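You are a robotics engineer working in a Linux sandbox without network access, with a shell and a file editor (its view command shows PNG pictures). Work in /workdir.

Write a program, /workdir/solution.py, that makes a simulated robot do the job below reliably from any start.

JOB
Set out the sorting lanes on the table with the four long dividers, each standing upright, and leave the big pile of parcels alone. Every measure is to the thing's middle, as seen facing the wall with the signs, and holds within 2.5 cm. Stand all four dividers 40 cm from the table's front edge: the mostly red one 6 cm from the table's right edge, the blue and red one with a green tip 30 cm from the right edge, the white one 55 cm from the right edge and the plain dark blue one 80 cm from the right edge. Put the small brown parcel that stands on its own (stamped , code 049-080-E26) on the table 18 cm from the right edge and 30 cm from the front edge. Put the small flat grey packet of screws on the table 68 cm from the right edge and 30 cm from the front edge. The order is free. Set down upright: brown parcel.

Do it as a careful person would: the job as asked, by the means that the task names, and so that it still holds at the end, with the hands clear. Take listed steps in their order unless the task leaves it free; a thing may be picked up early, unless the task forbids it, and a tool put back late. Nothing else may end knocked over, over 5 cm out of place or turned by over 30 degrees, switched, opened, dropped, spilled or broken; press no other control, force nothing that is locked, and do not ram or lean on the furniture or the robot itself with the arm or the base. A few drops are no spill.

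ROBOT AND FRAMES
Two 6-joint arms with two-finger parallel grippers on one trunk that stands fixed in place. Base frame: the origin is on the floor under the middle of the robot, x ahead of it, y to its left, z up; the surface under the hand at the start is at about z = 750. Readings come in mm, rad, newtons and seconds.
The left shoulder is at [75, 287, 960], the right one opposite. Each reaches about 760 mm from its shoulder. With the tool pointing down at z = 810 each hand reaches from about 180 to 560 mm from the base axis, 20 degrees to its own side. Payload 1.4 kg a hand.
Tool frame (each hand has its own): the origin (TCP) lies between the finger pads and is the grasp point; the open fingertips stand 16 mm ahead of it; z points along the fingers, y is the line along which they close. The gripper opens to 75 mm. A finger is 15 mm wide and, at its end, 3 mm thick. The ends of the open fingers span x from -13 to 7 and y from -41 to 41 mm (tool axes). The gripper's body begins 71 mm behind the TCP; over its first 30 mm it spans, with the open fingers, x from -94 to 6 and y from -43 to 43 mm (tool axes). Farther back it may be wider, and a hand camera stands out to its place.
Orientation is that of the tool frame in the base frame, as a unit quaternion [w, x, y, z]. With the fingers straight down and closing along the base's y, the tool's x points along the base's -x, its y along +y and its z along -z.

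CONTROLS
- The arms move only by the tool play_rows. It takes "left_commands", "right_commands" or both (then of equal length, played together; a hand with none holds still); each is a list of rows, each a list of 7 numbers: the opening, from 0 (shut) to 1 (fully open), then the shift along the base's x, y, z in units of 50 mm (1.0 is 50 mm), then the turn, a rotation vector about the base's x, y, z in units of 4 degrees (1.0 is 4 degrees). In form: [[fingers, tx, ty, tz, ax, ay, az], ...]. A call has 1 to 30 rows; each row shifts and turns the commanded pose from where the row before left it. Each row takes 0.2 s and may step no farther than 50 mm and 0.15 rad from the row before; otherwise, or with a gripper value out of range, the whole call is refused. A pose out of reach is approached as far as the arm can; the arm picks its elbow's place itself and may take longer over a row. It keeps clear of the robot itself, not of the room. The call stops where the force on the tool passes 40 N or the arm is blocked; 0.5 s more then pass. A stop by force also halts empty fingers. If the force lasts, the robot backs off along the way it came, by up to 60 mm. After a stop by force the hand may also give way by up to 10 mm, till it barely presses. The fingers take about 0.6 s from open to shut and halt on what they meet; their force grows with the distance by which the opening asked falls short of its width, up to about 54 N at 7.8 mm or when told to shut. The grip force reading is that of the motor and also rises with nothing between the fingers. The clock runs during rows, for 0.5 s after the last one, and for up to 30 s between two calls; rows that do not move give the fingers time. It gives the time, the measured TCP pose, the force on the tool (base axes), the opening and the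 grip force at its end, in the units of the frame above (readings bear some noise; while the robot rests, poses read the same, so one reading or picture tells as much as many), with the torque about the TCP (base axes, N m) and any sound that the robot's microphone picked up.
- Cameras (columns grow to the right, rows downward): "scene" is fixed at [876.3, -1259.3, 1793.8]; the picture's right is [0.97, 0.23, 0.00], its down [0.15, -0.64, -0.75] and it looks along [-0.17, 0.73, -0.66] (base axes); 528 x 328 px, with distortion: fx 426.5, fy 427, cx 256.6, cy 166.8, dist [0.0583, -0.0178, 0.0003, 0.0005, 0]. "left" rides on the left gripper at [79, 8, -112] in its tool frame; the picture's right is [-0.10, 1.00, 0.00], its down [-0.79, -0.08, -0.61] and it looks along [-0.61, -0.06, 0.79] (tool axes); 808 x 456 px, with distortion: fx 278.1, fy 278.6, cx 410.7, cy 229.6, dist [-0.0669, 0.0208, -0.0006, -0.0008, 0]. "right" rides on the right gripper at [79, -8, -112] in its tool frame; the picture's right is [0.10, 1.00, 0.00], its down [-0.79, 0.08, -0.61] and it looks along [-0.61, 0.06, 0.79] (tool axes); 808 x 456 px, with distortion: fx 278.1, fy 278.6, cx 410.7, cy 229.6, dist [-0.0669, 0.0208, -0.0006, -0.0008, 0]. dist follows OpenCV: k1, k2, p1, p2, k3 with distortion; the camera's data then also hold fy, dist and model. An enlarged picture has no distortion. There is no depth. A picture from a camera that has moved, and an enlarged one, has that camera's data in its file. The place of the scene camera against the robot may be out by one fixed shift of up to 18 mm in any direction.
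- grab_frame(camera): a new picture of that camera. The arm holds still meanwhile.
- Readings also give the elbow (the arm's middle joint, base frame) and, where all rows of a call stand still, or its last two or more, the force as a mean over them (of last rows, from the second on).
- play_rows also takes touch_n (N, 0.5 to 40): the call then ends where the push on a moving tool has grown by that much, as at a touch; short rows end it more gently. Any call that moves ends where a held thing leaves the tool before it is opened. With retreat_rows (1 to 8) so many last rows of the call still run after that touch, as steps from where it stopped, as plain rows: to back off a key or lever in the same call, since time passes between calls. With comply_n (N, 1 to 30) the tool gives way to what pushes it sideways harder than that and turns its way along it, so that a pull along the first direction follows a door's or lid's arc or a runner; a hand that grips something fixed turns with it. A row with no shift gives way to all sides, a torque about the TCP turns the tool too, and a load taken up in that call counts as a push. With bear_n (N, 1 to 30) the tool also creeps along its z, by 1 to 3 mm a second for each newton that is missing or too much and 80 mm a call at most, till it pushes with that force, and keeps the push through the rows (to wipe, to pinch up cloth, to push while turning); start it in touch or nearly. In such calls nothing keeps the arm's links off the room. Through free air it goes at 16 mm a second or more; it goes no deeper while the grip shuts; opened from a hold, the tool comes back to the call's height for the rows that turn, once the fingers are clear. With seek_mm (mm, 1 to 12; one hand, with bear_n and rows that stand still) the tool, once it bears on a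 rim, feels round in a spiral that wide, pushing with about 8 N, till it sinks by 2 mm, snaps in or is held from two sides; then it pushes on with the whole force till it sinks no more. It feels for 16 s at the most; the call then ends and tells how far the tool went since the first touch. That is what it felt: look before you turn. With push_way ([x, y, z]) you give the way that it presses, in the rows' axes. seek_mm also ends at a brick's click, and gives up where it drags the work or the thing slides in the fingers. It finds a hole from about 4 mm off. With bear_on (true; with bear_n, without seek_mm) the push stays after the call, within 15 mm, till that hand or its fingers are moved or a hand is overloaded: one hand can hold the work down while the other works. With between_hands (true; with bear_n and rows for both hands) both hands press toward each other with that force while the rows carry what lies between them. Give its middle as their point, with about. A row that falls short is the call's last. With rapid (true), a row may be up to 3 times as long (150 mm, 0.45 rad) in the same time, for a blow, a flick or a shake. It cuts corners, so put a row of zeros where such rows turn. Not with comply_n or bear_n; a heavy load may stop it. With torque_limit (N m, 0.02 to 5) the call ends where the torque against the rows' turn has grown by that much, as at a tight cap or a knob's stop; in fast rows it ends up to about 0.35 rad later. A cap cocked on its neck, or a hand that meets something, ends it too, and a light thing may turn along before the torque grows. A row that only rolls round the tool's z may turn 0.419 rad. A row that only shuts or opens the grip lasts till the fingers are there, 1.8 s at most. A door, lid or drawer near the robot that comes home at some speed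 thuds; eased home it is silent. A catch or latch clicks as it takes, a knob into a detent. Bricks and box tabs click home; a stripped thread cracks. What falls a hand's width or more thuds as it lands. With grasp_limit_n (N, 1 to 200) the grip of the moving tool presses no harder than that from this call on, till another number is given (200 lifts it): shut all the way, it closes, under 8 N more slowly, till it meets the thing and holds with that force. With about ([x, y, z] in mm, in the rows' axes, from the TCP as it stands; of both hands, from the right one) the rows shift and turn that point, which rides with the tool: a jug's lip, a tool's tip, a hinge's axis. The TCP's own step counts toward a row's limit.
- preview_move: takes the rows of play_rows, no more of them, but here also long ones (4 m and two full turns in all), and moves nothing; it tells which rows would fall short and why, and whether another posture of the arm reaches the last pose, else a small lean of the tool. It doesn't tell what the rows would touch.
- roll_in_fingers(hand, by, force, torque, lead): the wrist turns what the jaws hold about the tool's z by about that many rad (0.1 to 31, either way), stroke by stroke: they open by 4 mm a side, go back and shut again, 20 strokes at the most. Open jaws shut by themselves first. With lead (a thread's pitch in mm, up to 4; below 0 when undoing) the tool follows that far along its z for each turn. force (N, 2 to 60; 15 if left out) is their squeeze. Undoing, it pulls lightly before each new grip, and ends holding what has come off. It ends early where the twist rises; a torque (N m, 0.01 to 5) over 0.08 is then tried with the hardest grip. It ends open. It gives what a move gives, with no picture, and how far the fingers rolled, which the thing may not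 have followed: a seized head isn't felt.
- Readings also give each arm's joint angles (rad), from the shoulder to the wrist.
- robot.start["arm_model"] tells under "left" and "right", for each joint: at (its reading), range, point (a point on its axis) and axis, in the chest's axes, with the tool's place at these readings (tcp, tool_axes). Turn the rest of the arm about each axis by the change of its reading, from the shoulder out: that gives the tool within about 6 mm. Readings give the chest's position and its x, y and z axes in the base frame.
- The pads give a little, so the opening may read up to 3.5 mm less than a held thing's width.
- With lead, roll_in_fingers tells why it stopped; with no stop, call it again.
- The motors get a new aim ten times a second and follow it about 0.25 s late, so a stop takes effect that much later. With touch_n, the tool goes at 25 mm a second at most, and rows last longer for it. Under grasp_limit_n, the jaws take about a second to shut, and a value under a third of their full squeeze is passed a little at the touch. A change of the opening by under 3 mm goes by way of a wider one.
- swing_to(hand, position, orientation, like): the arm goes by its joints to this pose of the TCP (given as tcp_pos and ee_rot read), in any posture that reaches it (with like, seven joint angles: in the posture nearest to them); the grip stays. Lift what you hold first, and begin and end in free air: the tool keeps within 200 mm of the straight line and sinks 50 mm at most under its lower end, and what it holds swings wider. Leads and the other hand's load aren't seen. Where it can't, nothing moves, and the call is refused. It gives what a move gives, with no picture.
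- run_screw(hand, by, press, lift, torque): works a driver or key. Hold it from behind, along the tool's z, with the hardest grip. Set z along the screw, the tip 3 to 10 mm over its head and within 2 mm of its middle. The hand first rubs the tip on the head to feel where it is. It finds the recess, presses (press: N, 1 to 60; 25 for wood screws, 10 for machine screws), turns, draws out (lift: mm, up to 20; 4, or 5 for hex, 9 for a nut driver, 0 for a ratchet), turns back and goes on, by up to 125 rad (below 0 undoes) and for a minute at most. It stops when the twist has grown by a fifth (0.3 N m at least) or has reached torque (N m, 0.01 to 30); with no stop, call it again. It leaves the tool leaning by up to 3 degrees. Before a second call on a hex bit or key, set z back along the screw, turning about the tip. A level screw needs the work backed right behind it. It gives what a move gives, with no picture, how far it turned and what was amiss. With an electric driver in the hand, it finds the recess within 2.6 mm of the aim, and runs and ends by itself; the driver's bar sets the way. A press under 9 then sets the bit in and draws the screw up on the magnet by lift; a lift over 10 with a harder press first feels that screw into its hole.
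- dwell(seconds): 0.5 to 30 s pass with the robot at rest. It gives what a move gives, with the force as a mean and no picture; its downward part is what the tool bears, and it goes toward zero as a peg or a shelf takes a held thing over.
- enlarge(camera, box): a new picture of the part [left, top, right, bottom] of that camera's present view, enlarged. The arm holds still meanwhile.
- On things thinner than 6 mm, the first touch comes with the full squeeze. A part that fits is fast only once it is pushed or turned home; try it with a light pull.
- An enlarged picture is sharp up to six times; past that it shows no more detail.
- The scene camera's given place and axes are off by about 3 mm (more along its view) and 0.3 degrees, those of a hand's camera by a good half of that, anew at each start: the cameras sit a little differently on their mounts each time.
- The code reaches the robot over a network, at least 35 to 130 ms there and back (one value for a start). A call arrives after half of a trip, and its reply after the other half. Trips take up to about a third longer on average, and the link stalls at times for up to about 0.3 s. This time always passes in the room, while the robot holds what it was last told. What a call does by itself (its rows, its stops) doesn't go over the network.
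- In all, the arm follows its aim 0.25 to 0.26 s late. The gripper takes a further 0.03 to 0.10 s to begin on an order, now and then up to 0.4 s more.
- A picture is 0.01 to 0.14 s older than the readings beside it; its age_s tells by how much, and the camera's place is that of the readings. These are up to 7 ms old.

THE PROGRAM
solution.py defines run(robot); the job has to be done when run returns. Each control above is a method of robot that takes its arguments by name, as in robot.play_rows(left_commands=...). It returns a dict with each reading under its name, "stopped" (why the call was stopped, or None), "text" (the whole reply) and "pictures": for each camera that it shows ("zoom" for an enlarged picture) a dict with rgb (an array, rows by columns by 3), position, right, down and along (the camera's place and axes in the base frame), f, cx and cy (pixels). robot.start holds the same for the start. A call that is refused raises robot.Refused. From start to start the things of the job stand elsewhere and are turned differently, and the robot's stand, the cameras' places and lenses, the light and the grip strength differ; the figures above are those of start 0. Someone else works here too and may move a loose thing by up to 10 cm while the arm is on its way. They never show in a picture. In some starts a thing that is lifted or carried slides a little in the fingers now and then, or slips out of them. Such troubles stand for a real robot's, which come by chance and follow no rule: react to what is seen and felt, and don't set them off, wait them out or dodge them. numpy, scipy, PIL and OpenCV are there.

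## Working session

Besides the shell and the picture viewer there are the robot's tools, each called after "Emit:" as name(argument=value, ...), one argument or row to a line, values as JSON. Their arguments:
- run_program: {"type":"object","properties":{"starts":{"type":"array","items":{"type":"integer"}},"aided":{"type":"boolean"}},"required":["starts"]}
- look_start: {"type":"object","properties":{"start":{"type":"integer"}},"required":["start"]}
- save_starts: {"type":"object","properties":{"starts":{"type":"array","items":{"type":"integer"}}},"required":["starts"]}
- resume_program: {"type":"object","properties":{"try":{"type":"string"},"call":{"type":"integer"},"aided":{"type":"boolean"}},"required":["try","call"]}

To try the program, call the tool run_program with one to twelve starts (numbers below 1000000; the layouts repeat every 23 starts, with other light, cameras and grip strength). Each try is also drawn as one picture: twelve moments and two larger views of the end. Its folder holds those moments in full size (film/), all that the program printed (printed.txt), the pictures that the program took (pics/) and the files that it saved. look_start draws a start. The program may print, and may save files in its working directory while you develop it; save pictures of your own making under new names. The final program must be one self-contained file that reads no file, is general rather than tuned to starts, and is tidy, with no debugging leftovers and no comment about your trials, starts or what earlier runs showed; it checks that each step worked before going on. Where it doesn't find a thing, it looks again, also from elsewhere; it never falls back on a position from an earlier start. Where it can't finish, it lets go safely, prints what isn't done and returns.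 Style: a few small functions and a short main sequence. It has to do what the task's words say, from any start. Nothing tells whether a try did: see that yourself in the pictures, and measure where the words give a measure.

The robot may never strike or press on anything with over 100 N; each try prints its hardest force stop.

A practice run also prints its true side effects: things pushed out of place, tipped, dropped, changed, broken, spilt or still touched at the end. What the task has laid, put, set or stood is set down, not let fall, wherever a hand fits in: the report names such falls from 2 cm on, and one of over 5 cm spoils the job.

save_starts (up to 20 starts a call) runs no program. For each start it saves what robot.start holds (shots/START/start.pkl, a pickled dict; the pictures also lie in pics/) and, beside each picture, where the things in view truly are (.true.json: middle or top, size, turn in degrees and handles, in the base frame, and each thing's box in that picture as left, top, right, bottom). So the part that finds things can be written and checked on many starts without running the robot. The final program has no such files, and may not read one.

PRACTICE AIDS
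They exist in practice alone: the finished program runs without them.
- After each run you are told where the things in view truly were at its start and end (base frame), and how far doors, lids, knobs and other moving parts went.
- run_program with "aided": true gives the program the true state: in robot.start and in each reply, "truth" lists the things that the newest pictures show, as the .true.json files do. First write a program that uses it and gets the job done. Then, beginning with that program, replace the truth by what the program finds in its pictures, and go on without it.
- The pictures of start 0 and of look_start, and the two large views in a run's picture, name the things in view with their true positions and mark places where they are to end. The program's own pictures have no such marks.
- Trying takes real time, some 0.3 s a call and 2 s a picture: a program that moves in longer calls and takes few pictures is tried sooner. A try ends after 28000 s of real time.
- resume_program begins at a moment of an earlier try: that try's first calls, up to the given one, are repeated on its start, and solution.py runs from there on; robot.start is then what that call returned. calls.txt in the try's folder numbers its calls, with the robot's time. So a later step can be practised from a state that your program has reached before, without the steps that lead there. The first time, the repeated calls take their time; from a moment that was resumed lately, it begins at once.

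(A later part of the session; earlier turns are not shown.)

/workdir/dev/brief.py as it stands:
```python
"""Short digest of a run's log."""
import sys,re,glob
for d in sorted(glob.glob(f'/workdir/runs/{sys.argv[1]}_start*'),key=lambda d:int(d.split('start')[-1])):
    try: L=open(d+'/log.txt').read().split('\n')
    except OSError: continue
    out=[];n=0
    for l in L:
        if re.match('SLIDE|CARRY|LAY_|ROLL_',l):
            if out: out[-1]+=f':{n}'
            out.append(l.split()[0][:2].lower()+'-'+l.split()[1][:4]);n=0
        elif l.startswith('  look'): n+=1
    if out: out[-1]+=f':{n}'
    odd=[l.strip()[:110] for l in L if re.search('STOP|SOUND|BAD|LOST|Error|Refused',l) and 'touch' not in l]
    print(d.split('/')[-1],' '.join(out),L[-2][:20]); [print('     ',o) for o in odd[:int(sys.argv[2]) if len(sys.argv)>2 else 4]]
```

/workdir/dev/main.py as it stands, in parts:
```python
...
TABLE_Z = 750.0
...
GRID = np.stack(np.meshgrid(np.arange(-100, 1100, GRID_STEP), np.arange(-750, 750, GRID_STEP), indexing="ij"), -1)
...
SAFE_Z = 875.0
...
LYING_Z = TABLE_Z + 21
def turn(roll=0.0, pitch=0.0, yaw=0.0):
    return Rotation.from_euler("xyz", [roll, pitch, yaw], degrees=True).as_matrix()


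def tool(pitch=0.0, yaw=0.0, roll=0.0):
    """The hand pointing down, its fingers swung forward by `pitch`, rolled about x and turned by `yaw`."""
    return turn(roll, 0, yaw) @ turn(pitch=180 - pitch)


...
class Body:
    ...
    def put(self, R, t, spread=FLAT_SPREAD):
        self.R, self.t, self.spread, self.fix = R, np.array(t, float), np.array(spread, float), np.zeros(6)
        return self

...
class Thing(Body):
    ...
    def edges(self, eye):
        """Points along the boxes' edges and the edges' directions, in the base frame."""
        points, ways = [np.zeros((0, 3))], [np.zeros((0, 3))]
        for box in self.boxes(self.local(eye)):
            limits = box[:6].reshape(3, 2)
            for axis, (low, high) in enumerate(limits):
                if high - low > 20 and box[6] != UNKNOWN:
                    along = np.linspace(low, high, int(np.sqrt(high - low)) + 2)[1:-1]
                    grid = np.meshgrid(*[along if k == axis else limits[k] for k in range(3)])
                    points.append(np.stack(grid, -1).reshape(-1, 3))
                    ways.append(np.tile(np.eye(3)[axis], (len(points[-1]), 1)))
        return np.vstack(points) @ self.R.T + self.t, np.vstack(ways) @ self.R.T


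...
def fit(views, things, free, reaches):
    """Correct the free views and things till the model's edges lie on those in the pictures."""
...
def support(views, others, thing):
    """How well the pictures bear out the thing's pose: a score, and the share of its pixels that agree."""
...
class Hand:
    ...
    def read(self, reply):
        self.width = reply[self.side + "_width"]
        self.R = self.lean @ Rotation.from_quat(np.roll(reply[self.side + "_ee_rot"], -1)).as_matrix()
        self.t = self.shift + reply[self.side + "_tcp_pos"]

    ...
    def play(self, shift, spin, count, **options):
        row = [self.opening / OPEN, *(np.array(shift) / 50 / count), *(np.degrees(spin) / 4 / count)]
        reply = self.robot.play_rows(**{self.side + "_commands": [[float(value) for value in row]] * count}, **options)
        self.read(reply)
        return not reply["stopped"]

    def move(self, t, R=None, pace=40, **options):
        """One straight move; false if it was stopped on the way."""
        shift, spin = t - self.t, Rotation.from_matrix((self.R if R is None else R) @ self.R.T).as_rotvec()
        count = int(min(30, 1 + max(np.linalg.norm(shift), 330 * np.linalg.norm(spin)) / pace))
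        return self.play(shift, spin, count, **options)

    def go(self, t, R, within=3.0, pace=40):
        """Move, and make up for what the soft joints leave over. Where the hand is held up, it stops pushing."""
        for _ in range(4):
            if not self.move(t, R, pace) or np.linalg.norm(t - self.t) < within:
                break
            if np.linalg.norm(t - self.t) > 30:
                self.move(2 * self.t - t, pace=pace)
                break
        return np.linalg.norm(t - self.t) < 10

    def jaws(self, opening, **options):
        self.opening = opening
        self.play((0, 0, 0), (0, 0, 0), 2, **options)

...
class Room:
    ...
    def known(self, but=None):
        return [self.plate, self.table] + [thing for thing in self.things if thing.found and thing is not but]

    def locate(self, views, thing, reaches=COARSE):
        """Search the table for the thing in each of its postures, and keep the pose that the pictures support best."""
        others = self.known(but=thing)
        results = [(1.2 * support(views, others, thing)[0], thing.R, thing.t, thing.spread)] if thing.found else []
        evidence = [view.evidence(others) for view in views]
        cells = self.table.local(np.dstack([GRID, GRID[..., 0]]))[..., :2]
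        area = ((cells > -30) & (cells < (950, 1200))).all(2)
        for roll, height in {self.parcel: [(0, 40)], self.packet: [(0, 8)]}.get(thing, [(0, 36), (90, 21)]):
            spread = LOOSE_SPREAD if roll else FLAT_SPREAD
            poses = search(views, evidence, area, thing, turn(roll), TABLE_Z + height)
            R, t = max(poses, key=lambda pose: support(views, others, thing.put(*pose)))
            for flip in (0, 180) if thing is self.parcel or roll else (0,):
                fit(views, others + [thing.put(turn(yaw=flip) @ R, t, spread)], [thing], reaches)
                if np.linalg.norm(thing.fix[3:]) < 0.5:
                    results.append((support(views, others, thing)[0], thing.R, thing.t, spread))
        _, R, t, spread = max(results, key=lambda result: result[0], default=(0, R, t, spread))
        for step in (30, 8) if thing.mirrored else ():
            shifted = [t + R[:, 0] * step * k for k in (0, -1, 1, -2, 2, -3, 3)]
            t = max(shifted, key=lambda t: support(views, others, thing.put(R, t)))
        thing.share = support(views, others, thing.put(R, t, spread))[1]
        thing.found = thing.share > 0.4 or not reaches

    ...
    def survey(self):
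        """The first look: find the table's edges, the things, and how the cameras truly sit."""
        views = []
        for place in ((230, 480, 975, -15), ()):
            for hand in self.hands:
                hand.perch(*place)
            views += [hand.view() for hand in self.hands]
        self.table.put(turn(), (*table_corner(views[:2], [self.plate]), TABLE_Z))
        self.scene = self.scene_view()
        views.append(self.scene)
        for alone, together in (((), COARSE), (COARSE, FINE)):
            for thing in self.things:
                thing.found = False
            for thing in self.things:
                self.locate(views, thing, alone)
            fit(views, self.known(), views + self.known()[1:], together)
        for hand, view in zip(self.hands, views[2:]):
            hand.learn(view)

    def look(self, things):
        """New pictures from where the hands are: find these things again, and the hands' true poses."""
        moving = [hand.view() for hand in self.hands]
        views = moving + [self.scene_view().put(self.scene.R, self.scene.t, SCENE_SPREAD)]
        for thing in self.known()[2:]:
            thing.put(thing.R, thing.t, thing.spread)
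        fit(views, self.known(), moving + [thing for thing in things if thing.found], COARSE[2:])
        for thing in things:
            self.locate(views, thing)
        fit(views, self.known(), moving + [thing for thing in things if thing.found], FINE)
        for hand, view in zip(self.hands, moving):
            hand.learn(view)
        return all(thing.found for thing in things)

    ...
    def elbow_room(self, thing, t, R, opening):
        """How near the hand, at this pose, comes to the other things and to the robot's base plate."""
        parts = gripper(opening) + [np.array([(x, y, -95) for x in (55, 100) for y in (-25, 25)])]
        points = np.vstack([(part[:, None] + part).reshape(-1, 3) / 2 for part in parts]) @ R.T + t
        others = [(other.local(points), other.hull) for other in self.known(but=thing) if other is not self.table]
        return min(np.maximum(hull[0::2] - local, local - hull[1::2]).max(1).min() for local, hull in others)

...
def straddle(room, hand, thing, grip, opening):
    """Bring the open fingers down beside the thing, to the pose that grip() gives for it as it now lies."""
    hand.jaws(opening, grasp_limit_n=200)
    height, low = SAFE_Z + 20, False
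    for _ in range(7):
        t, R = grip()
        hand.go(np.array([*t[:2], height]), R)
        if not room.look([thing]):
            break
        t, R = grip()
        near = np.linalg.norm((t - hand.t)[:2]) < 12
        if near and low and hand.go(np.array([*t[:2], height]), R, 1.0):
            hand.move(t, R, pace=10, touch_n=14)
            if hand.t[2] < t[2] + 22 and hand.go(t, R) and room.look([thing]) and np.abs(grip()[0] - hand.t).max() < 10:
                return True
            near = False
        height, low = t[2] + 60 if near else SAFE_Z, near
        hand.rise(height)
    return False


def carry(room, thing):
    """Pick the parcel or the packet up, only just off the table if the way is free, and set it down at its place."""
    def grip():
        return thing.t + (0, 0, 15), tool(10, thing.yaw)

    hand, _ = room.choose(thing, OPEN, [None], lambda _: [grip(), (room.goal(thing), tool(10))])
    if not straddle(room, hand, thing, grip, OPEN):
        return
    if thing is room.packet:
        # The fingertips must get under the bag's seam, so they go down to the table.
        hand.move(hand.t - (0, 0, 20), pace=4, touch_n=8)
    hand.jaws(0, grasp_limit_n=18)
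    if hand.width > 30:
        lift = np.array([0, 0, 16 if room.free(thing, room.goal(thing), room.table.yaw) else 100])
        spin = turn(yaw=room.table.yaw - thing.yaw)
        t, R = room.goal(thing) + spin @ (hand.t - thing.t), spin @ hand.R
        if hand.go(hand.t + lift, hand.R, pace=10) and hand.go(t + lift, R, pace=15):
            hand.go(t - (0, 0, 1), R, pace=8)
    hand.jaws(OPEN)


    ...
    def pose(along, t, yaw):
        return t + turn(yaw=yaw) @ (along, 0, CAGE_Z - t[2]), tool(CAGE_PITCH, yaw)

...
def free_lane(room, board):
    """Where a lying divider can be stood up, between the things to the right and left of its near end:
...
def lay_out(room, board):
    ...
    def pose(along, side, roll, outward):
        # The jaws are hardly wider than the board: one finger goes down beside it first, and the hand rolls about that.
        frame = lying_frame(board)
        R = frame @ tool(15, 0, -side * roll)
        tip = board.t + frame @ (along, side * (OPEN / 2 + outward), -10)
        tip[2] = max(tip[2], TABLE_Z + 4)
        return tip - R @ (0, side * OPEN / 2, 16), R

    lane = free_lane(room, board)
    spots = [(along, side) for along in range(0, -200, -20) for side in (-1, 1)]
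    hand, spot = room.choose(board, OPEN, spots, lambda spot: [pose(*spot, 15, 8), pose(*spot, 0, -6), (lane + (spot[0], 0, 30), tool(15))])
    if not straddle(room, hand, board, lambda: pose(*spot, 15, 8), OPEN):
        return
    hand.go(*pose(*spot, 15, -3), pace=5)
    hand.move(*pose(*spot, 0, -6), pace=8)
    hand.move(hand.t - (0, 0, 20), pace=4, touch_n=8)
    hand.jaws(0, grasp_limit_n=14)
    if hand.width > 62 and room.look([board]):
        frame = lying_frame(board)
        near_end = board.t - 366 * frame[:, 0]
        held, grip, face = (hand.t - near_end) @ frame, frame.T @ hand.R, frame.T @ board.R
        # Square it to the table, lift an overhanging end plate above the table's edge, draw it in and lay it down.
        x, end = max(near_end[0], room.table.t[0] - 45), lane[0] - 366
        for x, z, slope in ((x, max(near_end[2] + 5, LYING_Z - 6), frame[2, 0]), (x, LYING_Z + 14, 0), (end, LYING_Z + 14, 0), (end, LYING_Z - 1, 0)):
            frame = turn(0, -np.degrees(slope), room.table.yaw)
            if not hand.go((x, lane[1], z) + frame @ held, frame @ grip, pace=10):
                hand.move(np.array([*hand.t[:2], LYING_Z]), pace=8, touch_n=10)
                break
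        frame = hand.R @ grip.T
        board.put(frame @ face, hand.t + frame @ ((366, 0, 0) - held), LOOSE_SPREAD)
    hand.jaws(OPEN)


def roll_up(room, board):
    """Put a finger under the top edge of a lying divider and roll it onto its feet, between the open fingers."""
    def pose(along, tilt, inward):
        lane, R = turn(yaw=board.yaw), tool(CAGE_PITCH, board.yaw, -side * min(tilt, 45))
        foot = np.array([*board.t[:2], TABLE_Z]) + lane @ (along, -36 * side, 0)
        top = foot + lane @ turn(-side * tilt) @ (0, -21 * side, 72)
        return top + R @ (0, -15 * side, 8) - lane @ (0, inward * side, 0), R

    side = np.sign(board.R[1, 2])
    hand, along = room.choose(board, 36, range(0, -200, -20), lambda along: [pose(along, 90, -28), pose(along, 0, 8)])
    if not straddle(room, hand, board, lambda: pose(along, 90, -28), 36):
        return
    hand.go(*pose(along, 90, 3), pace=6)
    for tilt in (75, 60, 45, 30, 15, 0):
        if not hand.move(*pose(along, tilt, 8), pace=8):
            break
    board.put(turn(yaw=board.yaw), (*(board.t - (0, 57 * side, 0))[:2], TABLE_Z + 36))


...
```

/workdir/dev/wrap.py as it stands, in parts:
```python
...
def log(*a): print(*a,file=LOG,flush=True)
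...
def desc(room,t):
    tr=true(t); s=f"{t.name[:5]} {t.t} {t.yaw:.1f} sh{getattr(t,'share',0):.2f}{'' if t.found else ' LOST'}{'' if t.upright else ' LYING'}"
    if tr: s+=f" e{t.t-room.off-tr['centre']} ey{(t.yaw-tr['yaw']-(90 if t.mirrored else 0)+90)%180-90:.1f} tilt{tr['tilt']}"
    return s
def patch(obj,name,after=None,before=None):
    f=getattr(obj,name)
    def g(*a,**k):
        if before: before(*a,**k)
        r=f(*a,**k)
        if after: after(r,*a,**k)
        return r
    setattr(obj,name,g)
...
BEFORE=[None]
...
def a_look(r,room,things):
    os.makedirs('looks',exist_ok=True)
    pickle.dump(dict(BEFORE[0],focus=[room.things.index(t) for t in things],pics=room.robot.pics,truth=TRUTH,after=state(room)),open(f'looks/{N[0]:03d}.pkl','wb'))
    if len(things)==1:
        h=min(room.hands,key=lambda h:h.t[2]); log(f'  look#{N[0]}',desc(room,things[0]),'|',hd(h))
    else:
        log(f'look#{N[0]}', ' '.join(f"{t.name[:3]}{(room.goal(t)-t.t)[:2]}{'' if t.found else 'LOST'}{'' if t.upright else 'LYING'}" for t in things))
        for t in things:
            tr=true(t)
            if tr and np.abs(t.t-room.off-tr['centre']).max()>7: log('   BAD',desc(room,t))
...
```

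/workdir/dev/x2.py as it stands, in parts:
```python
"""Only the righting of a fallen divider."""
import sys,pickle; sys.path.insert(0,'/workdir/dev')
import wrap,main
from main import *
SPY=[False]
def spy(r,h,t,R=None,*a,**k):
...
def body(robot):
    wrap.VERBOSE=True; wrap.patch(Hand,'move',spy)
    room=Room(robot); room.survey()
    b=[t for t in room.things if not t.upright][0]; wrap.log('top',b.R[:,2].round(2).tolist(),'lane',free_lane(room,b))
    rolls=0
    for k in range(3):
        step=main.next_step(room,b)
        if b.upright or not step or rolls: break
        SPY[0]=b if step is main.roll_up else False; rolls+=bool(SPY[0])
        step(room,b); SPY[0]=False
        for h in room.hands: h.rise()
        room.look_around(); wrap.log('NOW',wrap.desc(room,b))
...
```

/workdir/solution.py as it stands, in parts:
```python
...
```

```bash
cd /workdir && python3 - <<'E'
s=open('dev/main.py').read()
def cut(s,a,b,new):
    i=s.index(a); j=s.index(b,i); return s[:i]+new+s[j:]
s=cut(s,'    def move(self, t, R=None','    def jaws(','''    def way(self, t, R):
        return t - self.t, Rotation.from_matrix((self.R if R is None else R) @ self.R.T).as_rotvec()

    def move(self, t, R=None, pace=40, **options):
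        """One straight move, at about `pace` mm a row; false if it was stopped on the way."""
        shift, spin = self.way(t, R)
        count = int(min(30, 1 + max(np.linalg.norm(shift), 330 * np.linalg.norm(spin)) / pace))
        return self.play(shift, spin, count, **options)

    def go(self, t, R, within=3.0, pace=40):
        """Move, and make up for what the soft joints leave over. Where the hand is held up, it stops pushing."""
        for pushes, most in enumerate((30, 15, 15, 15), 1):
            moved = self.move(t, R, pace)
            miss, twist = map(np.linalg.norm, self.way(t, R))
            if moved and miss > most:
                self.move(self.t - pushes * (t - self.t), pace=pace)
            if not moved or miss > most or miss < within and twist < 0.02:
                break
        return miss < 10

    def touch_down(self, depth=20):
        self.move(self.t - (0, 0, depth), pace=4, touch_n=8)

''')
s=s.replace("hand.move(hand.t - (0, 0, 20), pace=4, touch_n=8)","hand.touch_down()")
s=cut(s,'''        held, grip, face = (hand.t - near_end)''','''        frame = hand.R @ grip.T''','''        held, face = (hand.t - near_end) @ frame, frame.T @ board.R
        grip = tool(np.degrees(np.arcsin(frame[:, 0] @ hand.R[:, 2])))
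        start, end = max(near_end[0], room.table.t[0] - 45), lane[0] - 366
        # An overhanging end plate must pass, square and level, between the table's edge and the robot's base plate.
        done = (bring(start, max(near_end[2] + 5, LYING_Z - 6), slope=np.degrees(frame[2, 0]))
                and any(bring(start, LYING_Z + 14, roll) and bring(end, LYING_Z + 14, roll) for roll in (0, 3, -3))
                and bring(end, LYING_Z - 1))
        if not done:
            hand.touch_down(hand.t[2] - LYING_Z)
''')
s=s.replace('''    lane = free_lane(room, board)
    spots =''','''    def bring(x, z, roll=0, slope=0):
        frame = turn(roll, -slope, room.table.yaw)
        return hand.go((x, lane[1], z) + frame @ held, frame @ grip, pace=10)

    lane = free_lane(room, board)
    spots =''')
s=s.replace("return top + R @ (0, -15 * side, 8) -","return top + R @ (0, -15 * side, 3) -").replace("-side * min(tilt, 45))","-side * min(tilt, 48))")
s=s.replace('''    hand.go(*pose(along, 90, 3), pace=6)
    for tilt in (75, 60, 45, 30, 15, 0):
        if not hand.move(*pose(along, tilt, 8), pace=8):
            break
    board.put(turn(yaw=board.yaw), (*(board.t - (0, 57 * side, 0))[:2], TABLE_Z + 36))
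''','''    hand.touch_down()
    skim = hand.t[2] + 5
    if all(hand.go(np.array([*t[:2], skim]), R, 2.0, pace=6) for t, R in (pose(along, 90, -28), pose(along, 90, 5))):
        if all(hand.move(*pose(along, tilt, 8), pace=8) for tilt in (75, 60, 45, 30, 15, 0)):
            board.put(turn(yaw=board.yaw), (board.t[0], board.t[1] - 65 * side, TABLE_Z + 36))
''')
# looks
s=s.replace('''        area = ((cells > -30) & (cells < (950, 1200))).all(2)
''','''        area = ((cells > -30) & (cells < (950, 1200))).all(2)
        if thing.found:
            area &= np.linalg.norm(GRID - thing.t[:2], axis=2) < 160
''')
s=s.replace('''        for thing in things:
            self.locate(views, thing)
        fit(views''','''        for thing in self.things:
            if thing in things:
                self.locate(views, thing)
            elif thing.found and support(views, self.known(but=thing), thing)[1] < 0.4:
                before = thing.R, thing.t, thing.spread
                self.locate(views, thing)
                if not thing.found:
                    thing.put(*before).found = True
        fit(views''')
s=s.replace('''    height, low = SAFE_Z + 20, False
''','''    height, low, clear = SAFE_Z + 20, False, min(room.elbow_room(thing, *grip(), opening), 0)
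''').replace('''        if not room.look([thing]):
            break
        t, R = grip()''','''        if not room.look([thing]) or room.elbow_room(thing, *grip(), opening) < clear - 5:
            break
        t, R = grip()''')
open('dev/main.py','w').write(s)
x=open('dev/x2.py').read().replace("wrap.patch(Hand,'move',spy)","pass").replace("wrap.VERBOSE=True; pass","wrap.VERBOSE=True").replace("or rolls: break","or rolls>1: break").replace("range(3)","range(4)")
open('dev/x2.py','w').write(x)
w=open('dev/wrap.py').read()
w=w.replace("    if len(things)==1:\n","    for t,(fd,R,p,sp) in zip(room.things,BEFORE[0]['things'][1:]):\n        if t not in things and np.abs(t.t-p).max()>6: log('   MOVED',p,desc(room,t))\n    if len(things)==1:\n")
open('dev/wrap.py','w').write(w)
b=open('dev/brief.py').read().replace("STOP|SOUND","MOVED|STOP|SOUND")
open('dev/brief.py','w').write(b)
E
printf 'import sys; sys.path.insert(0,"/workdir/dev")\nfrom x2 import run\n' > solution.py
```

```text
(no output)
```

Emit:
run_program(
  starts=[19,21,27,42,58],
  aided=true,
)

```text
start 19: the program ran to its end; ended at 151 s after 139 calls; force stops 0; side effects: none; picture: runs/033_start19/film.png
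truly, at the start (base frame, mm): divider middle [656.0, -307.0, 786.0], turned -92.0 degrees; sorting table top [795.0, 0.0, 750.0], turned -90.0 degrees; parcel middle [350.0, -210.0, 790.0], turned 0.0 degrees; green-tipped divider middle [595.0, 7.0, 786.0], turned -90.0 degrees; divider middle [443.0, 117.0, 761.0], turned -180.0 degrees; screw packet middle [385.0, 269.0, 758.0], turned -69.0 degrees; divider middle [606.0, 422.0, 786.0], turned -90.0 degrees
truly, at the end (base frame, mm): divider middle [656.0, -307.0, 786.0], turned -92.0 degrees; sorting table top [795.0, 0.0, 750.0], turned -90.0 degrees; parcel middle [350.0, -210.0, 790.0], turned 0.0 degrees; green-tipped divider middle [595.0, 7.0, 786.0], turned -90.0 degrees; divider middle [572.0, 162.0, 771.0], turned -78.0 degrees; screw packet middle [385.0, 269.0, 758.0], turned -69.0 degrees; divider middle [606.0, 422.0, 786.0], turned -90.0 degrees

start 21: the program ran to its end; ended at 117 s after 99 calls; force stops 0; side effects: none; picture: runs/033_start21/film.png
truly, at the start (base frame, mm): divider middle [695.0, -366.0, 786.0], turned -90.0 degrees; sorting table top [795.0, 0.0, 750.0], turned -90.0 degrees; parcel middle [350.0, -210.0, 790.0], turned 0.0 degrees; green-tipped divider middle [541.0, -38.0, 786.0], turned -90.0 degrees; divider middle [598.0, 191.0, 771.0], turned -63.0 degrees; screw packet middle [528.0, 289.0, 758.0], turned -171.0 degrees; divider middle [476.0, 484.0, 786.0], turned -90.0 degrees
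truly, at the end (base frame, mm): divider middle [695.0, -366.0, 786.0], turned -90.0 degrees; parcel middle [350.0, -210.0, 790.0], turned 0.0 degrees; green-tipped divider middle [541.0, -38.0, 786.0], turned -90.0 degrees; divider middle [571.0, 26.0, 786.0], turned -89.0 degrees; screw packet middle [528.0, 289.0, 758.0], turned -171.0 degrees; divider middle [476.0, 484.0, 786.0], turned -90.0 degrees

start 27: the program ran to its end; ended at 136 s after 107 calls; force stops 0; side effects: none; picture: runs/033_start27/film.png
truly, at the start (base frame, mm): divider middle [686.0, -418.0, 786.0], turned -90.0 degrees; sorting table top [795.0, -50.0, 750.0], turned -90.0 degrees; parcel middle [350.0, -260.0, 790.0], turned 0.0 degrees; green-tipped divider middle [628.0, -70.0, 786.0], turned -90.0 degrees; divider middle [652.0, 84.0, 786.0], turned -90.0 degrees; screw packet middle [432.0, 194.0, 758.0], turned 75.0 degrees; divider middle [291.0, 164.0, 801.0], turned -90.0 degrees
truly, at the end (base frame, mm): divider middle [686.0, -418.0, 786.0], turned -90.0 degrees; sorting table top [795.0, -50.0, 750.0], turned -90.0 degrees; parcel middle [350.0, -260.0, 790.0], turned 0.0 degrees; green-tipped divider middle [628.0, -70.0, 786.0], turned -90.0 degrees; divider middle [652.0, 84.0, 786.0], turned -90.0 degrees; screw packet middle [432.0, 194.0, 758.0], turned 75.0 degrees; divider middle [566.0, 267.0, 786.0], turned 92.0 degrees

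start 42: the program ran to its end; ended at 148 s after 133 calls; force stops 0; side effects: none; picture: runs/033_start42/film.png
truly, at the start (base frame, mm): divider middle [656.0, -307.0, 786.0], turned -92.0 degrees; sorting table top [795.0, 0.0, 750.0], turned -90.0 degrees; parcel middle [350.0, -210.0, 790.0], turned 0.0 degrees; green-tipped divider middle [595.0, 7.0, 786.0], turned -90.0 degrees; divider middle [443.0, 117.0, 761.0], turned -180.0 degrees; screw packet middle [385.0, 269.0, 758.0], turned -69.0 degrees; divider middle [606.0, 422.0, 786.0], turned -90.0 degrees
truly, at the end (base frame, mm): divider middle [656.0, -307.0, 786.0], turned -92.0 degrees; sorting table top [795.0, 0.0, 750.0], turned -90.0 degrees; parcel middle [350.0, -210.0, 790.0], turned 0.0 degrees; green-tipped divider middle [595.0, 7.0, 786.0], turned -90.0 degrees; divider middle [569.0, 160.0, 771.0], turned -92.0 degrees; screw packet middle [385.0, 269.0, 758.0], turned -69.0 degrees; divider middle [606.0, 422.0, 786.0], turned -90.0 degrees

start 58: the program ran to its end; ended at 187 s after 153 calls; force stops 0; side effects: none; picture: runs/033_start58/film.png
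truly, at the start (base frame, mm): divider middle [433.0, -239.0, 759.0], turned 0.0 degrees; sorting table top [845.0, 50.0, 750.0], turned -90.0 degrees; parcel middle [400.0, -159.0, 790.0], turned -1.0 degrees; green-tipped divider middle [545.0, -11.0, 786.0], turned -90.0 degrees; divider middle [554.0, 211.0, 786.0], turned -90.0 degrees; screw packet middle [493.0, 342.0, 758.0], turned -27.0 degrees; divider middle [701.0, 506.0, 786.0], turned -90.0 degrees
truly, at the end (base frame, mm): divider middle [619.0, -210.0, 786.0], turned -90.0 degrees; sorting table top [845.0, 50.0, 750.0], turned -90.0 degrees; parcel middle [421.0, -127.0, 790.0], turned -16.0 degrees; green-tipped divider middle [545.0, -11.0, 786.0], turned -90.0 degrees; divider middle [554.0, 211.0, 786.0], turned -90.0 degrees; screw packet middle [493.0, 342.0, 758.0], turned -27.0 degrees; divider middle [701.0, 506.0, 786.0], turned -90.0 degrees
```

```bash
cd /workdir; python3 dev/brief.py 033; grep -h "^top\|^NOW" runs/033_start*/log.txt | cut -c1-110
```

```text
033_start19 la-whit:4 ro-whit:7 ro-whit:7 done 311s
033_start21 la-whit:4 ro-whit:3 done 226s
033_start27 la-blue:1 la-blue:4 ro-blue:3 done 275s
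      BAD blue  [298. 159. 797.] -41.2 sh0.80 LYING e[ 7. -1. -4.] ey-41.2 tilt77
033_start42 la-whit:4 ro-whit:7 ro-whit:7 done 325s
033_start58 la-red:3 la-red:3 la-red:4 ro-red:3 done 377s
top [0.13, -0.99, 0.03] lane [571. 151. 771.]
NOW white [574. 152. 770.] -0.0 sh0.92 LYING e[-0. -1. -1.] ey-12.0 tilt90
NOW white [574. 152. 770.] 0.0 sh0.93 LYING e[ 0. -1. -1.] ey-12.0 tilt90
NOW white [574. 152. 770.] -0.0 sh0.93 LYING e[-0. -1. -1.] ey-12.0 tilt90
top [-0.09, 1.0, -0.01] lane [563.  93. 771.]
NOW white [564.  98. 770.] 0.9 sh0.92 LYING e[ 1.  2. -1.] ey0.9 tilt90
NOW white [567.  31. 786.] 1.8 sh0.89 e[2. 1. 0.] ey0.8 tilt0
top [0.67, 0.74, -0.05] lane [570. 337. 771.]
NOW blue  [298. 159. 797.] -41.2 sh0.80 LYING e[ 7. -1. -4.] ey-41.2 tilt77
NOW blue  [566. 334. 771.] 1.3 sh0.86 LYING e[1. 3. 0.] ey0.3 tilt90
NOW blue  [566. 263. 786.] 1.8 sh0.73 e[1. 1. 0.] ey-0.2 tilt180
top [0.13, -0.99, 0.0] lane [570. 151. 771.]
NOW white [572. 149. 769.] -0.3 sh0.92 LYING e[ 1. -2. -2.] ey1.7 tilt90
NOW white [572. 149. 769.] -0.3 sh0.92 LYING e[ 1. -2. -2.] ey1.7 tilt90
NOW white [572. 149. 769.] -0.2 sh0.92 LYING e[ 1. -2. -2.] ey1.8 tilt90
top [-0.04, -1.0, -0.0] lane [ 618. -295.  771.]
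NOW red d [ 433. -224.  758.] -9.8 sh0.85 LYING e[-0. -1. -2.] ey80.2 tilt90
NOW red d [ 434. -225.  758.] -10.0 sh0.85 LYING e[-0. -2. -2.] ey80.0 tilt90
NOW red d [ 612. -278.  770.] -0.2 sh0.83 LYING e[-5. -1. -1.] ey-0.2 tilt90
NOW red d [ 616. -213.  786.] -0.6 sh0.74 e[-5. -0.  0.] ey-0.6 tilt0
```

```bash
cd /workdir && ls dev runs | head -120 && cat solution.py && sed -n 1,330p dev/main.py
```

```text
dev:
__pycache__
brief.py
cam.py
cls.py
cnt
collect1.py
collect2.py
colstat.py
kin.py
main.py
main_028.py
mot.py
p1.py
replay.py
see.py
see_old.py
sheet.py
t1.py
t10.py
t11.py
t12.py
t13.py
t2.py
t3.py
t4.py
t5.py
t6.py
t7.py
t8.py
t9.py
viz.py
wrap.py
x1.py
x2.py

runs:
003_start4
005_start0
006_start0
007_start0
007_start23
007_start46
007_start69
007_start92
008_start0
008_start115
008_start23
008_start46
008_start69
008_start92
009_start0
009_start115
009_start23
009_start46
009_start69
009_start92
010_start46
011_start0
011_start23
012_start0
012_start23
013_start23
014_start0
014_start115
014_start23
014_start46
014_start69
014_start92
015_start23
016_start0
016_start23
016_start46
016_start69
017_start0
017_start115
017_start23
017_start46
017_start69
017_start92
018_start0
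018_start23
018_start46
019_start0
019_start115
019_start23
019_start46
019_start69
019_start92
020_start0
020_start1
020_start10
020_start11
020_start2
020_start3
020_start4
020_start5
020_start6
020_start7
020_start8
020_start9
021_start2
021_start6
022_start2
023_start0
023_start1
023_start10
023_start11
023_start2
023_start3
023_start4
023_start5
023_start6
023_start7
023_start8
023_start9
024_start12
024_start19
024_start20
024_start21
import sys; sys.path.insert(0,"/workdir/dev")
from x2 import run
import cv2
import numpy as np
from scipy.spatial.transform import Rotation

TABLE_Z = 750.0
WOOD, RED, BLUE, GREEN, WHITE, DARK, BROWN, OTHER, UNKNOWN = range(9)
# Per tone, against the table's wood: log red/green, log blue/green, log brightness and its spread.
TONES = np.array([(0, 0, -0.1, 0.45), (1.1, 0.3, -1.1, 0.6), (-0.22, 1.15, -0.8, 0.6),
                  (-0.65, -0.9, -1.0, 0.6), (-0.14, 0.45, 0.2, 0.45), (-0.18, 0.52, -1.3, 0.45),
                  (0.11, -0.05, -1.15, 0.35)], np.float32)
BLOOM = 0.25
GRID_STEP, GRID_PAD = 10, 40
GRID = np.stack(np.meshgrid(np.arange(-100, 1100, GRID_STEP), np.arange(-750, 750, GRID_STEP), indexing="ij"), -1)
# How far a fit may correct a pose: three shifts (mm) and three turns (rad).
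SCENE_SPREAD = (10, 10, 10, 0.005, 0.005, 0.005)
HAND_SPREAD = (5, 5, 4, 0.05, 0.05, 0.05)
FLAT_SPREAD = (40, 40, 1e-3, 1e-6, 1e-6, 0.2)
LOOSE_SPREAD = (40, 40, 20, 0.1, 0.1, 0.2)
COARSE, FINE = (50, 35, 20, 10, 5), (10, 5, 3)
OPEN = 75.0
SAFE_Z = 875.0
PLATE = (166.0, 432.0)  # the front and the half width of the robot's base plate
CAGE_GAP, CAGE_Z, CAGE_PITCH = 7.0, 792.0, 22.0
LEG = 70.0
LYING_Z = TABLE_Z + 21


def turn(roll=0.0, pitch=0.0, yaw=0.0):
    return Rotation.from_euler("xyz", [roll, pitch, yaw], degrees=True).as_matrix()


def tool(pitch=0.0, yaw=0.0, roll=0.0):
    """The hand pointing down, its fingers swung forward by `pitch`, rolled about x and turned by `yaw`."""
    return turn(roll, 0, yaw) @ turn(pitch=180 - pitch)


def gripper(opening):
    """The corners of the two fingers and of the gripper's body, in the tool frame."""
    rings = [(-10, 4, 17), (-40, 12, -20), (-80, 24, -58), (-94, 24, -72)]
    fingers = [[(x, side * (opening / 2 + y), z) for back, thick, z in rings for x in (back, 7) for y in (0, thick)] for side in (-1, 1)]
    return [np.array(part) for part in (*fingers, [(x, y, z) for x in (-94, 7) for y in (-45, 45) for z in (-66, -140)])]


def heading(axis):
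    """The direction of a two-ended axis on the table, from -90 to 90 degrees."""
    return (np.degrees(np.arctan2(axis[1], axis[0])) + 90) % 180 - 90


def tone_maps(rgb):
    """For each pixel, how likely it is of each tone; the table's wood is the white balance."""
    image = cv2.GaussianBlur(rgb.astype(np.float32), (0, 0), 0.6)
    r, g, b = image.transpose(2, 0, 1)
    wood = (r > g) & (r < 1.45 * g) & (b < 0.8 * g) & (g > 20)
    wood &= g > np.percentile(g[wood], 30)
    logs = np.log(image + 4)
    logs -= np.median(logs[wood], 0)
    u, v, light = logs[..., :1] - logs[..., 1:2], logs[..., 2:] - logs[..., 1:2], logs.mean(2, keepdims=True)
    far = ((u - TONES[:, 0]) ** 2 + (v - TONES[:, 1]) ** 2) / 0.17 ** 2 + ((light - TONES[:, 2]) / TONES[:, 3]) ** 2
    odds = np.exp(-0.5 * (far - far.min(2, keepdims=True)))
    return odds / odds.sum(2, keepdims=True)


def sample(image, uv):
    return cv2.remap(image, np.clip(uv, -9, 9999).astype(np.float32), None, cv2.INTER_LINEAR)


def entry(box, eye, slope):
    """How far along each ray it enters the box; infinite where it misses."""
    a, b = (box[0:6:2] - eye)[:, None] * slope, (box[1:6:2] - eye)[:, None] * slope
    enter, leave = np.minimum(a, b).max(0), np.maximum(a, b).min(0)
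    return np.where((enter <= leave) & (leave > 0), enter, np.inf)


class Body:
    """A pose (R, t) that a fit may correct by about `spread`."""

    def put(self, R, t, spread=FLAT_SPREAD):
        self.R, self.t, self.spread, self.fix = R, np.array(t, float), np.array(spread, float), np.zeros(6)
        return self

    def nudge(self, step):
        self.R, self.t = Rotation.from_rotvec(step[3:]).as_matrix() @ self.R, self.t + step[:3]
        self.fix = self.fix + step


class View(Body):
    """One picture, undistorted and sorted into tones, with its camera's pose."""

    def __init__(self, picture, spread):
        self.K = np.array([[picture["f"], 0, picture["cx"]], [0, picture.get("fy", picture["f"]), picture["cy"]], [0, 0, 1]])
        rgb = cv2.undistort(np.ascontiguousarray(picture["rgb"]), self.K, np.array(picture.get("dist", np.zeros(5)), float))
        self.tones, self.rgb = tone_maps(rgb), cv2.GaussianBlur(rgb.astype(np.float32), (0, 0), 0.5)
        self.stride = 2 if spread == SCENE_SPREAD else 5
        self.pixels = np.stack(np.meshgrid(*[np.arange(0, n, self.stride) for n in rgb.shape[1::-1]]), -1)
        axes = np.array([picture["right"], picture["down"], picture["along"]]).T
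        self.put(Rotation.from_matrix(axes).as_matrix(), picture["position"], spread)

    def project(self, points):
        p = (points - self.t) @ self.R @ self.K.T
        depth = np.maximum(p[..., 2:], 1e-3)
        return p[..., :2] / depth, depth[..., 0]

    def cast(self, uv, things):
        """The tone and the thing (its number, or -1) that the model shows at these pixels."""
        rays = np.c_[uv, np.ones(len(uv))] @ (self.R @ np.linalg.inv(self.K)).T
        nearest, tone, owner = np.full(len(uv), np.inf), np.full(len(uv), OTHER), np.full(len(uv), -1)
        for number, thing in enumerate(things):
            eye, slope = thing.local(self.t), 1 / (thing.R.T @ rays.T + 1e-9)
            near = np.flatnonzero(entry(thing.hull, eye, slope) < nearest)
            for box in thing.boxes(eye):
                depth = entry(box, eye, slope[:, near])
                hit = depth < nearest[near]
                nearest[near[hit]], tone[near[hit]], owner[near[hit]] = depth[hit], box[6], number
        return tone, owner

    def evidence(self, known):
        """Per sampled pixel, what speaks for each tone where no known thing is. White counts over the table only."""
        tones = self.tones[::self.stride, ::self.stride]
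        shown = self.cast(self.pixels.reshape(-1, 2), known)[0].reshape(tones.shape[:2] + (1,))
        free = (shown == WOOD) | (shown == OTHER) & (np.arange(OTHER) != WHITE)
        return (tones - 0.4 * (tones[..., :1] + tones[..., BROWN:])) * free


class Thing(Body):
    """Boxes (x from, to, y from, to, z from, to, tone) about its middle. The faces are what a search looks for."""

    def __init__(self, name, faces, trim=(), mirrored=False):
        self.name, self.parts, self.face_count, self.mirrored = name, np.array([*faces, *trim], float), len(faces), mirrored
        self.hull = np.c_[self.parts[:, 0:6:2].min(0), self.parts[:, 1:6:2].max(0)].ravel()
        self.found = False

    def local(self, points):
        return (points - self.t) @ self.R

    @property
    def yaw(self):
        return heading(self.R[:, 0])

    @property
    def upright(self):
        return self.R[2, 2] > 0.9

    def outline(self, t, yaw, span=None):
        """The corners of its outline on the table for this place and turn, or of a strip with another span."""
        (x0, x1), (y0, y1) = self.hull[:2], span or (self.hull[2:4] if self.upright else self.hull[4:])
        return np.array([(x0, y0), (x1, y0), (x1, y1), (x0, y1)]) @ turn(yaw=yaw)[:2, :2].T + t[:2]

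    def boxes(self, eye):
        if self.mirrored and eye[1] > 0:
            return self.parts[:, [1, 0, 2, 3, 4, 5, 6]] * [-1, -1, 1, 1, 1, 1, 1]
        return self.parts

    def marks(self, side):
        """Points spread over the faces, with their tones, as seen from this side of the thing."""
        for face in self.boxes((0, side, 0))[:self.face_count]:
            spans = [np.linspace(low, high, 2 * int(np.sqrt(high - low) / 2.5) + 1)[1::2] if high - low > 20
                     else [(low + high) / 2] for low, high in face[:6].reshape(3, 2)]
            for point in np.stack(np.meshgrid(*spans), -1).reshape(-1, 3):
                yield point, int(face[6])

    def edges(self, eye):
        """Points along the boxes' edges and the edges' directions, in the base frame."""
        points, ways = [np.zeros((0, 3))], [np.zeros((0, 3))]
        for box in self.boxes(self.local(eye)):
            limits = box[:6].reshape(3, 2)
            for axis, (low, high) in enumerate(limits):
                if high - low > 20 and box[6] != UNKNOWN:
                    along = np.linspace(low, high, int(np.sqrt(high - low)) + 2)[1:-1]
                    grid = np.meshgrid(*[along if k == axis else limits[k] for k in range(3)])
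                    points.append(np.stack(grid, -1).reshape(-1, 3))
                    ways.append(np.tile(np.eye(3)[axis], (len(points[-1]), 1)))
        return np.vstack(points) @ self.R.T + self.t, np.vstack(ways) @ self.R.T


def divider(name, *bands):
    """A board between two end plates. Its bands (end, tone) run left to right on either face."""
    starts = [-360] + [end for end, _ in bands]
    faces = [(start, end, -2.5, 2.5, -37.3, 33.5, tone) for start, (end, tone) in zip(starts, bands)]
    trim = [(-360, 360, -2.5, 2.5, 33.5, 34, WHITE)]
    for side in (-1, 1):
        trim += [(side * 363 - 3, side * 363 + 3, -21, 21, -36, 36, WHITE),
                 (side * 366 - 0.1, side * 366 + 0.1, -20, 20, -35, 35, UNKNOWN)]
    return Thing(name, faces, trim, mirrored=True)


def match_edges(view, things, thing, reach):
    """Where the picture shows the thing's edges within `reach` mm: model points, image normals, pixels."""
    points, ways = thing.edges(view.t)
    uv, depth = view.project(points)
    along = view.project(points + ways)[0] - uv
    normals = along[:, ::-1] * [1, -1] / (np.linalg.norm(along, axis=1, keepdims=True) + 1e-9)
    keep = (depth > 40) & (uv > 3).all(1) & (uv < np.array(view.tones.shape[1::-1]) - 4).all(1)
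    points, uv, depth, normals = points[keep], uv[keep], depth[keep], normals[keep]
    tones, owners = (part.reshape(2, -1) for part in view.cast(np.r_[uv - 0.5 * normals, uv + 0.5 * normals], things))
    tones[tones == BROWN] = WOOD
    keep = (tones[0] != tones[1]) & (tones != UNKNOWN).all(0) & (owners == things.index(thing)).any(0)
    points, uv, depth, normals, tones = points[keep], uv[keep], depth[keep], normals[keep], tones[:, keep]
    if not len(points):
        return points, normals, uv
    reach = np.clip(reach * view.K[0, 0] / depth, 2.5, 45)[:, None]
    steps = np.arange(-int(reach.max()) - 3, int(reach.max()) + 4)
    seen = sample(view.tones, uv[:, None] + steps[:, None] * normals[:, None])
    seen[..., WOOD] += seen[..., BROWN]
    sides = [np.take_along_axis(seen, np.minimum(tone, BROWN)[:, None, None], 2)[..., 0] for tone in tones]
    for k in (0, 1):
        sides[k] = np.where((tones[k] == OTHER)[:, None], seen[..., :DARK].sum(2) - sides[1 - k], sides[k])
    rise = cv2.filter2D(sides[1] - sides[0], -1, np.array([[-0.4, -0.6, 0, 0.6, 0.4]], np.float32))
    best = np.where(np.abs(steps) <= reach, rise - 0.3 * np.abs(steps) / reach, -9).argmax(1)
    good = rise[np.arange(len(best)), best] > 1.1
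    uv = uv + steps[best, None] * normals
    fine = np.arange(-2.5, 2.6, 0.5)
    colours = sample(view.rgb, uv[:, None] + fine[:, None] * normals[:, None])
    change = ((colours[:, 2:] - colours[:, :-2]) * (colours[:, -3:-2] - colours[:, 2:3])).sum(2)
    weights = np.maximum(change - 0.6 * change.max(1, keepdims=True), 1e-6)
    bloom = BLOOM * np.diff((tones == WHITE) * 1.0, axis=0)[0]
    uv = uv + (weights @ fine[1:-1] / weights.sum(1) + bloom)[:, None] * normals
    return points[good], normals[good], uv[good]


def fit(views, things, free, reaches):
    """Correct the free views and things till the model's edges lie on those in the pictures."""
    for reach in reaches:
        matches = [(view, thing, *match_edges(view, things, thing, reach))
                   for view in views for thing in things if view in free or thing in free]
        matches = [(view, thing, thing.local(points), normals, found) for view, thing, points, normals, found in matches]
        for scale in (reach / 3, reach / 6, reach / 12):
            spread = np.concatenate([body.spread for body in free])
            normal, pull = np.diag(spread ** -2.0), -np.concatenate([body.fix for body in free]) / spread ** 2
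            for view, thing, points, normals, found in matches:
                points = points @ thing.R.T + thing.t
                uv, depth = view.project(points)
                miss = ((found - uv) * normals).sum(1)
                slope = (normals @ view.K[:2] - (normals * uv).sum(1)[:, None] * [0, 0, 1]) @ view.R.T / depth[:, None]
                jacobian = np.zeros((len(miss), len(free), 6))
                for body, sign in ((thing, 1), (view, -1)):
                    if body in free:
                        jacobian[:, free.index(body)] = sign * np.c_[slope, np.cross(points - body.t, slope)]
                jacobian = jacobian.reshape(len(miss), 6 * len(free))
                weight = 0.1 / (np.maximum(scale * view.K[0, 0] / depth, 0.7) ** 2 + miss ** 2)
                normal += jacobian.T @ (jacobian * weight[:, None])
                pull += jacobian.T @ (weight * miss)
            for body, step in zip(free, np.linalg.solve(normal, pull).reshape(-1, 6)):
                body.nudge(step)


def support(views, others, thing):
    """How well the pictures bear out the thing's pose: a score, and the share of its pixels that agree."""
    hits, misses = np.zeros(OTHER), 20.0
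    for view in views:
        inside = view.cast(view.pixels.reshape(-1, 2), [thing])[1].reshape(view.pixels.shape[:2]) == 0
        uv = view.pixels[cv2.dilate(inside.astype(np.uint8), np.ones((5, 5))) > 0]
        shown, owner = view.cast(uv, others + [thing])
        tones = view.tones[uv[:, 1], uv[:, 0]]
        own, around = (owner == len(others)) & (shown != WOOD) & (shown < OTHER), shown == WOOD
        own &= (shown != WHITE) | (view.cast(uv, others)[0] < OTHER)
        agree = tones[own, shown[own]]
        hits += np.bincount(shown[own], agree, OTHER)
        misses += (1 - agree - tones[own, DARK]).sum() + tones[around, RED:DARK].sum()
    share = hits.sum() / (hits.sum() + misses)
    return np.sqrt(hits).sum() * share ** 2, share


def on_grid(view, image, z):
    return sample(image, view.project(np.dstack([GRID, np.full(GRID.shape[:2], z)]))[0] / view.stride)


def search(views, evidence, area, thing, R, z, count=3):
    """A few poses in the area, R turned about the vertical, at which the thing's faces fit the pictures best."""
    marks = [(R @ point, tone, side) for side in (-1, 1) for point, tone in thing.marks(side)]
    keys, maps = [(round(point[2]), tone, side) for point, tone, side in marks], {}
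    for level, tone, side in set(keys):
        cells = np.dstack([GRID, np.full(area.shape, z + level)])
        seen = sum(on_grid(view, image[..., tone].copy(), z + level) * ((view.t - cells) @ R[:, 1] * side > 0)
                   for view, image in zip(views, evidence))
        maps[level, tone, side] = np.pad((seen - (tone == WHITE) * cv2.blur(seen, (17, 17))) * area, GRID_PAD)
    yaws, totals = range(-180, 180, 3), []
    for yaw in yaws:
        offsets = np.round(np.array([mark[0] for mark in marks]) @ turn(yaw=yaw).T / GRID_STEP).astype(int) + GRID_PAD
        totals.append(sum(maps[key][i:i + area.shape[0], j:j + area.shape[1]] for key, (i, j, _) in zip(keys, offsets)))
    best, turns = np.max(totals, 0), np.argmax(totals, 0)
    for _ in range(count):
        cell = np.unravel_index(best.argmax(), best.shape)
        pose = turn(yaw=yaws[turns[cell]]) @ R, np.array([*GRID[cell], z], float)
        yield pose
        away = (np.dstack([GRID, np.full(area.shape, z)]) - pose[1]) @ pose[0]
        best[(np.abs(away) < thing.hull[1::2] + 40).all(2)] = -np.inf


def table_corner(views, known):
    """The front right corner of the wood that these views show near the robot."""
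    wood = 0
    for view in views:
        tones = view.tones[::view.stride, ::view.stride]
        clear = view.cast(view.pixels.reshape(-1, 2), known)[1].reshape(tones.shape[:2]) < 0
        wood = wood + on_grid(view, (tones[..., WOOD] + tones[..., BROWN] - 0.4) * clear, TABLE_Z) * (GRID[..., 0] < 350)
    return GRID.reshape(-1, 2)[wood[::-1, ::-1].cumsum(0).cumsum(1)[::-1, ::-1].argmax()]


class Hand:
    """One arm. Its pose (R, t) is the reading, corrected by what its camera last showed."""

    def __init__(self, robot, side):
        self.robot, self.side, self.sign, self.opening = robot, side, 1 if side == "left" else -1, OPEN
        self.lean, self.shift = np.eye(3), np.zeros(3)
        self.read(robot.start)

    def read(self, reply):
        self.width = reply[self.side + "_width"]
        self.R = self.lean @ Rotation.from_quat(np.roll(reply[self.side + "_ee_rot"], -1)).as_matrix()
        self.t = self.shift + reply[self.side + "_tcp_pos"]

    def stretch(self, t, R):
        """How much farther the arm could reach than to this pose."""
        return 500 - np.linalg.norm(t - 260 * R[:, 2] - (45, 300 * self.sign, 960))

    def view(self):
        view = View(self.robot.grab_frame(camera=self.side)["pictures"][self.side], HAND_SPREAD)
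        view.put(self.lean @ view.R, self.t + self.lean @ (view.t - self.t + self.shift), HAND_SPREAD)
        self.mount = view.R.T @ self.R, (self.t - view.t) @ view.R
        for part in gripper(self.width):
            corners = cv2.convexHull(view.project(part @ self.R.T + self.t)[0].astype(np.int32))
            view.tones[cv2.fillConvexPoly(np.zeros(view.tones.shape[:2], np.uint8), corners, 1) > 0] = np.arange(OTHER) == DARK
        return view

    def learn(self, view):
        """Take over the pose of the latest view, after that has been fitted to the room."""
        R, t = view.R @ self.mount[0], view.t + view.R @ self.mount[1]
        self.lean = Rotation.from_matrix(R @ self.R.T @ self.lean).as_matrix()
        self.shift, self.R, self.t = self.shift + t - self.t, Rotation.from_matrix(R).as_matrix(), t
```

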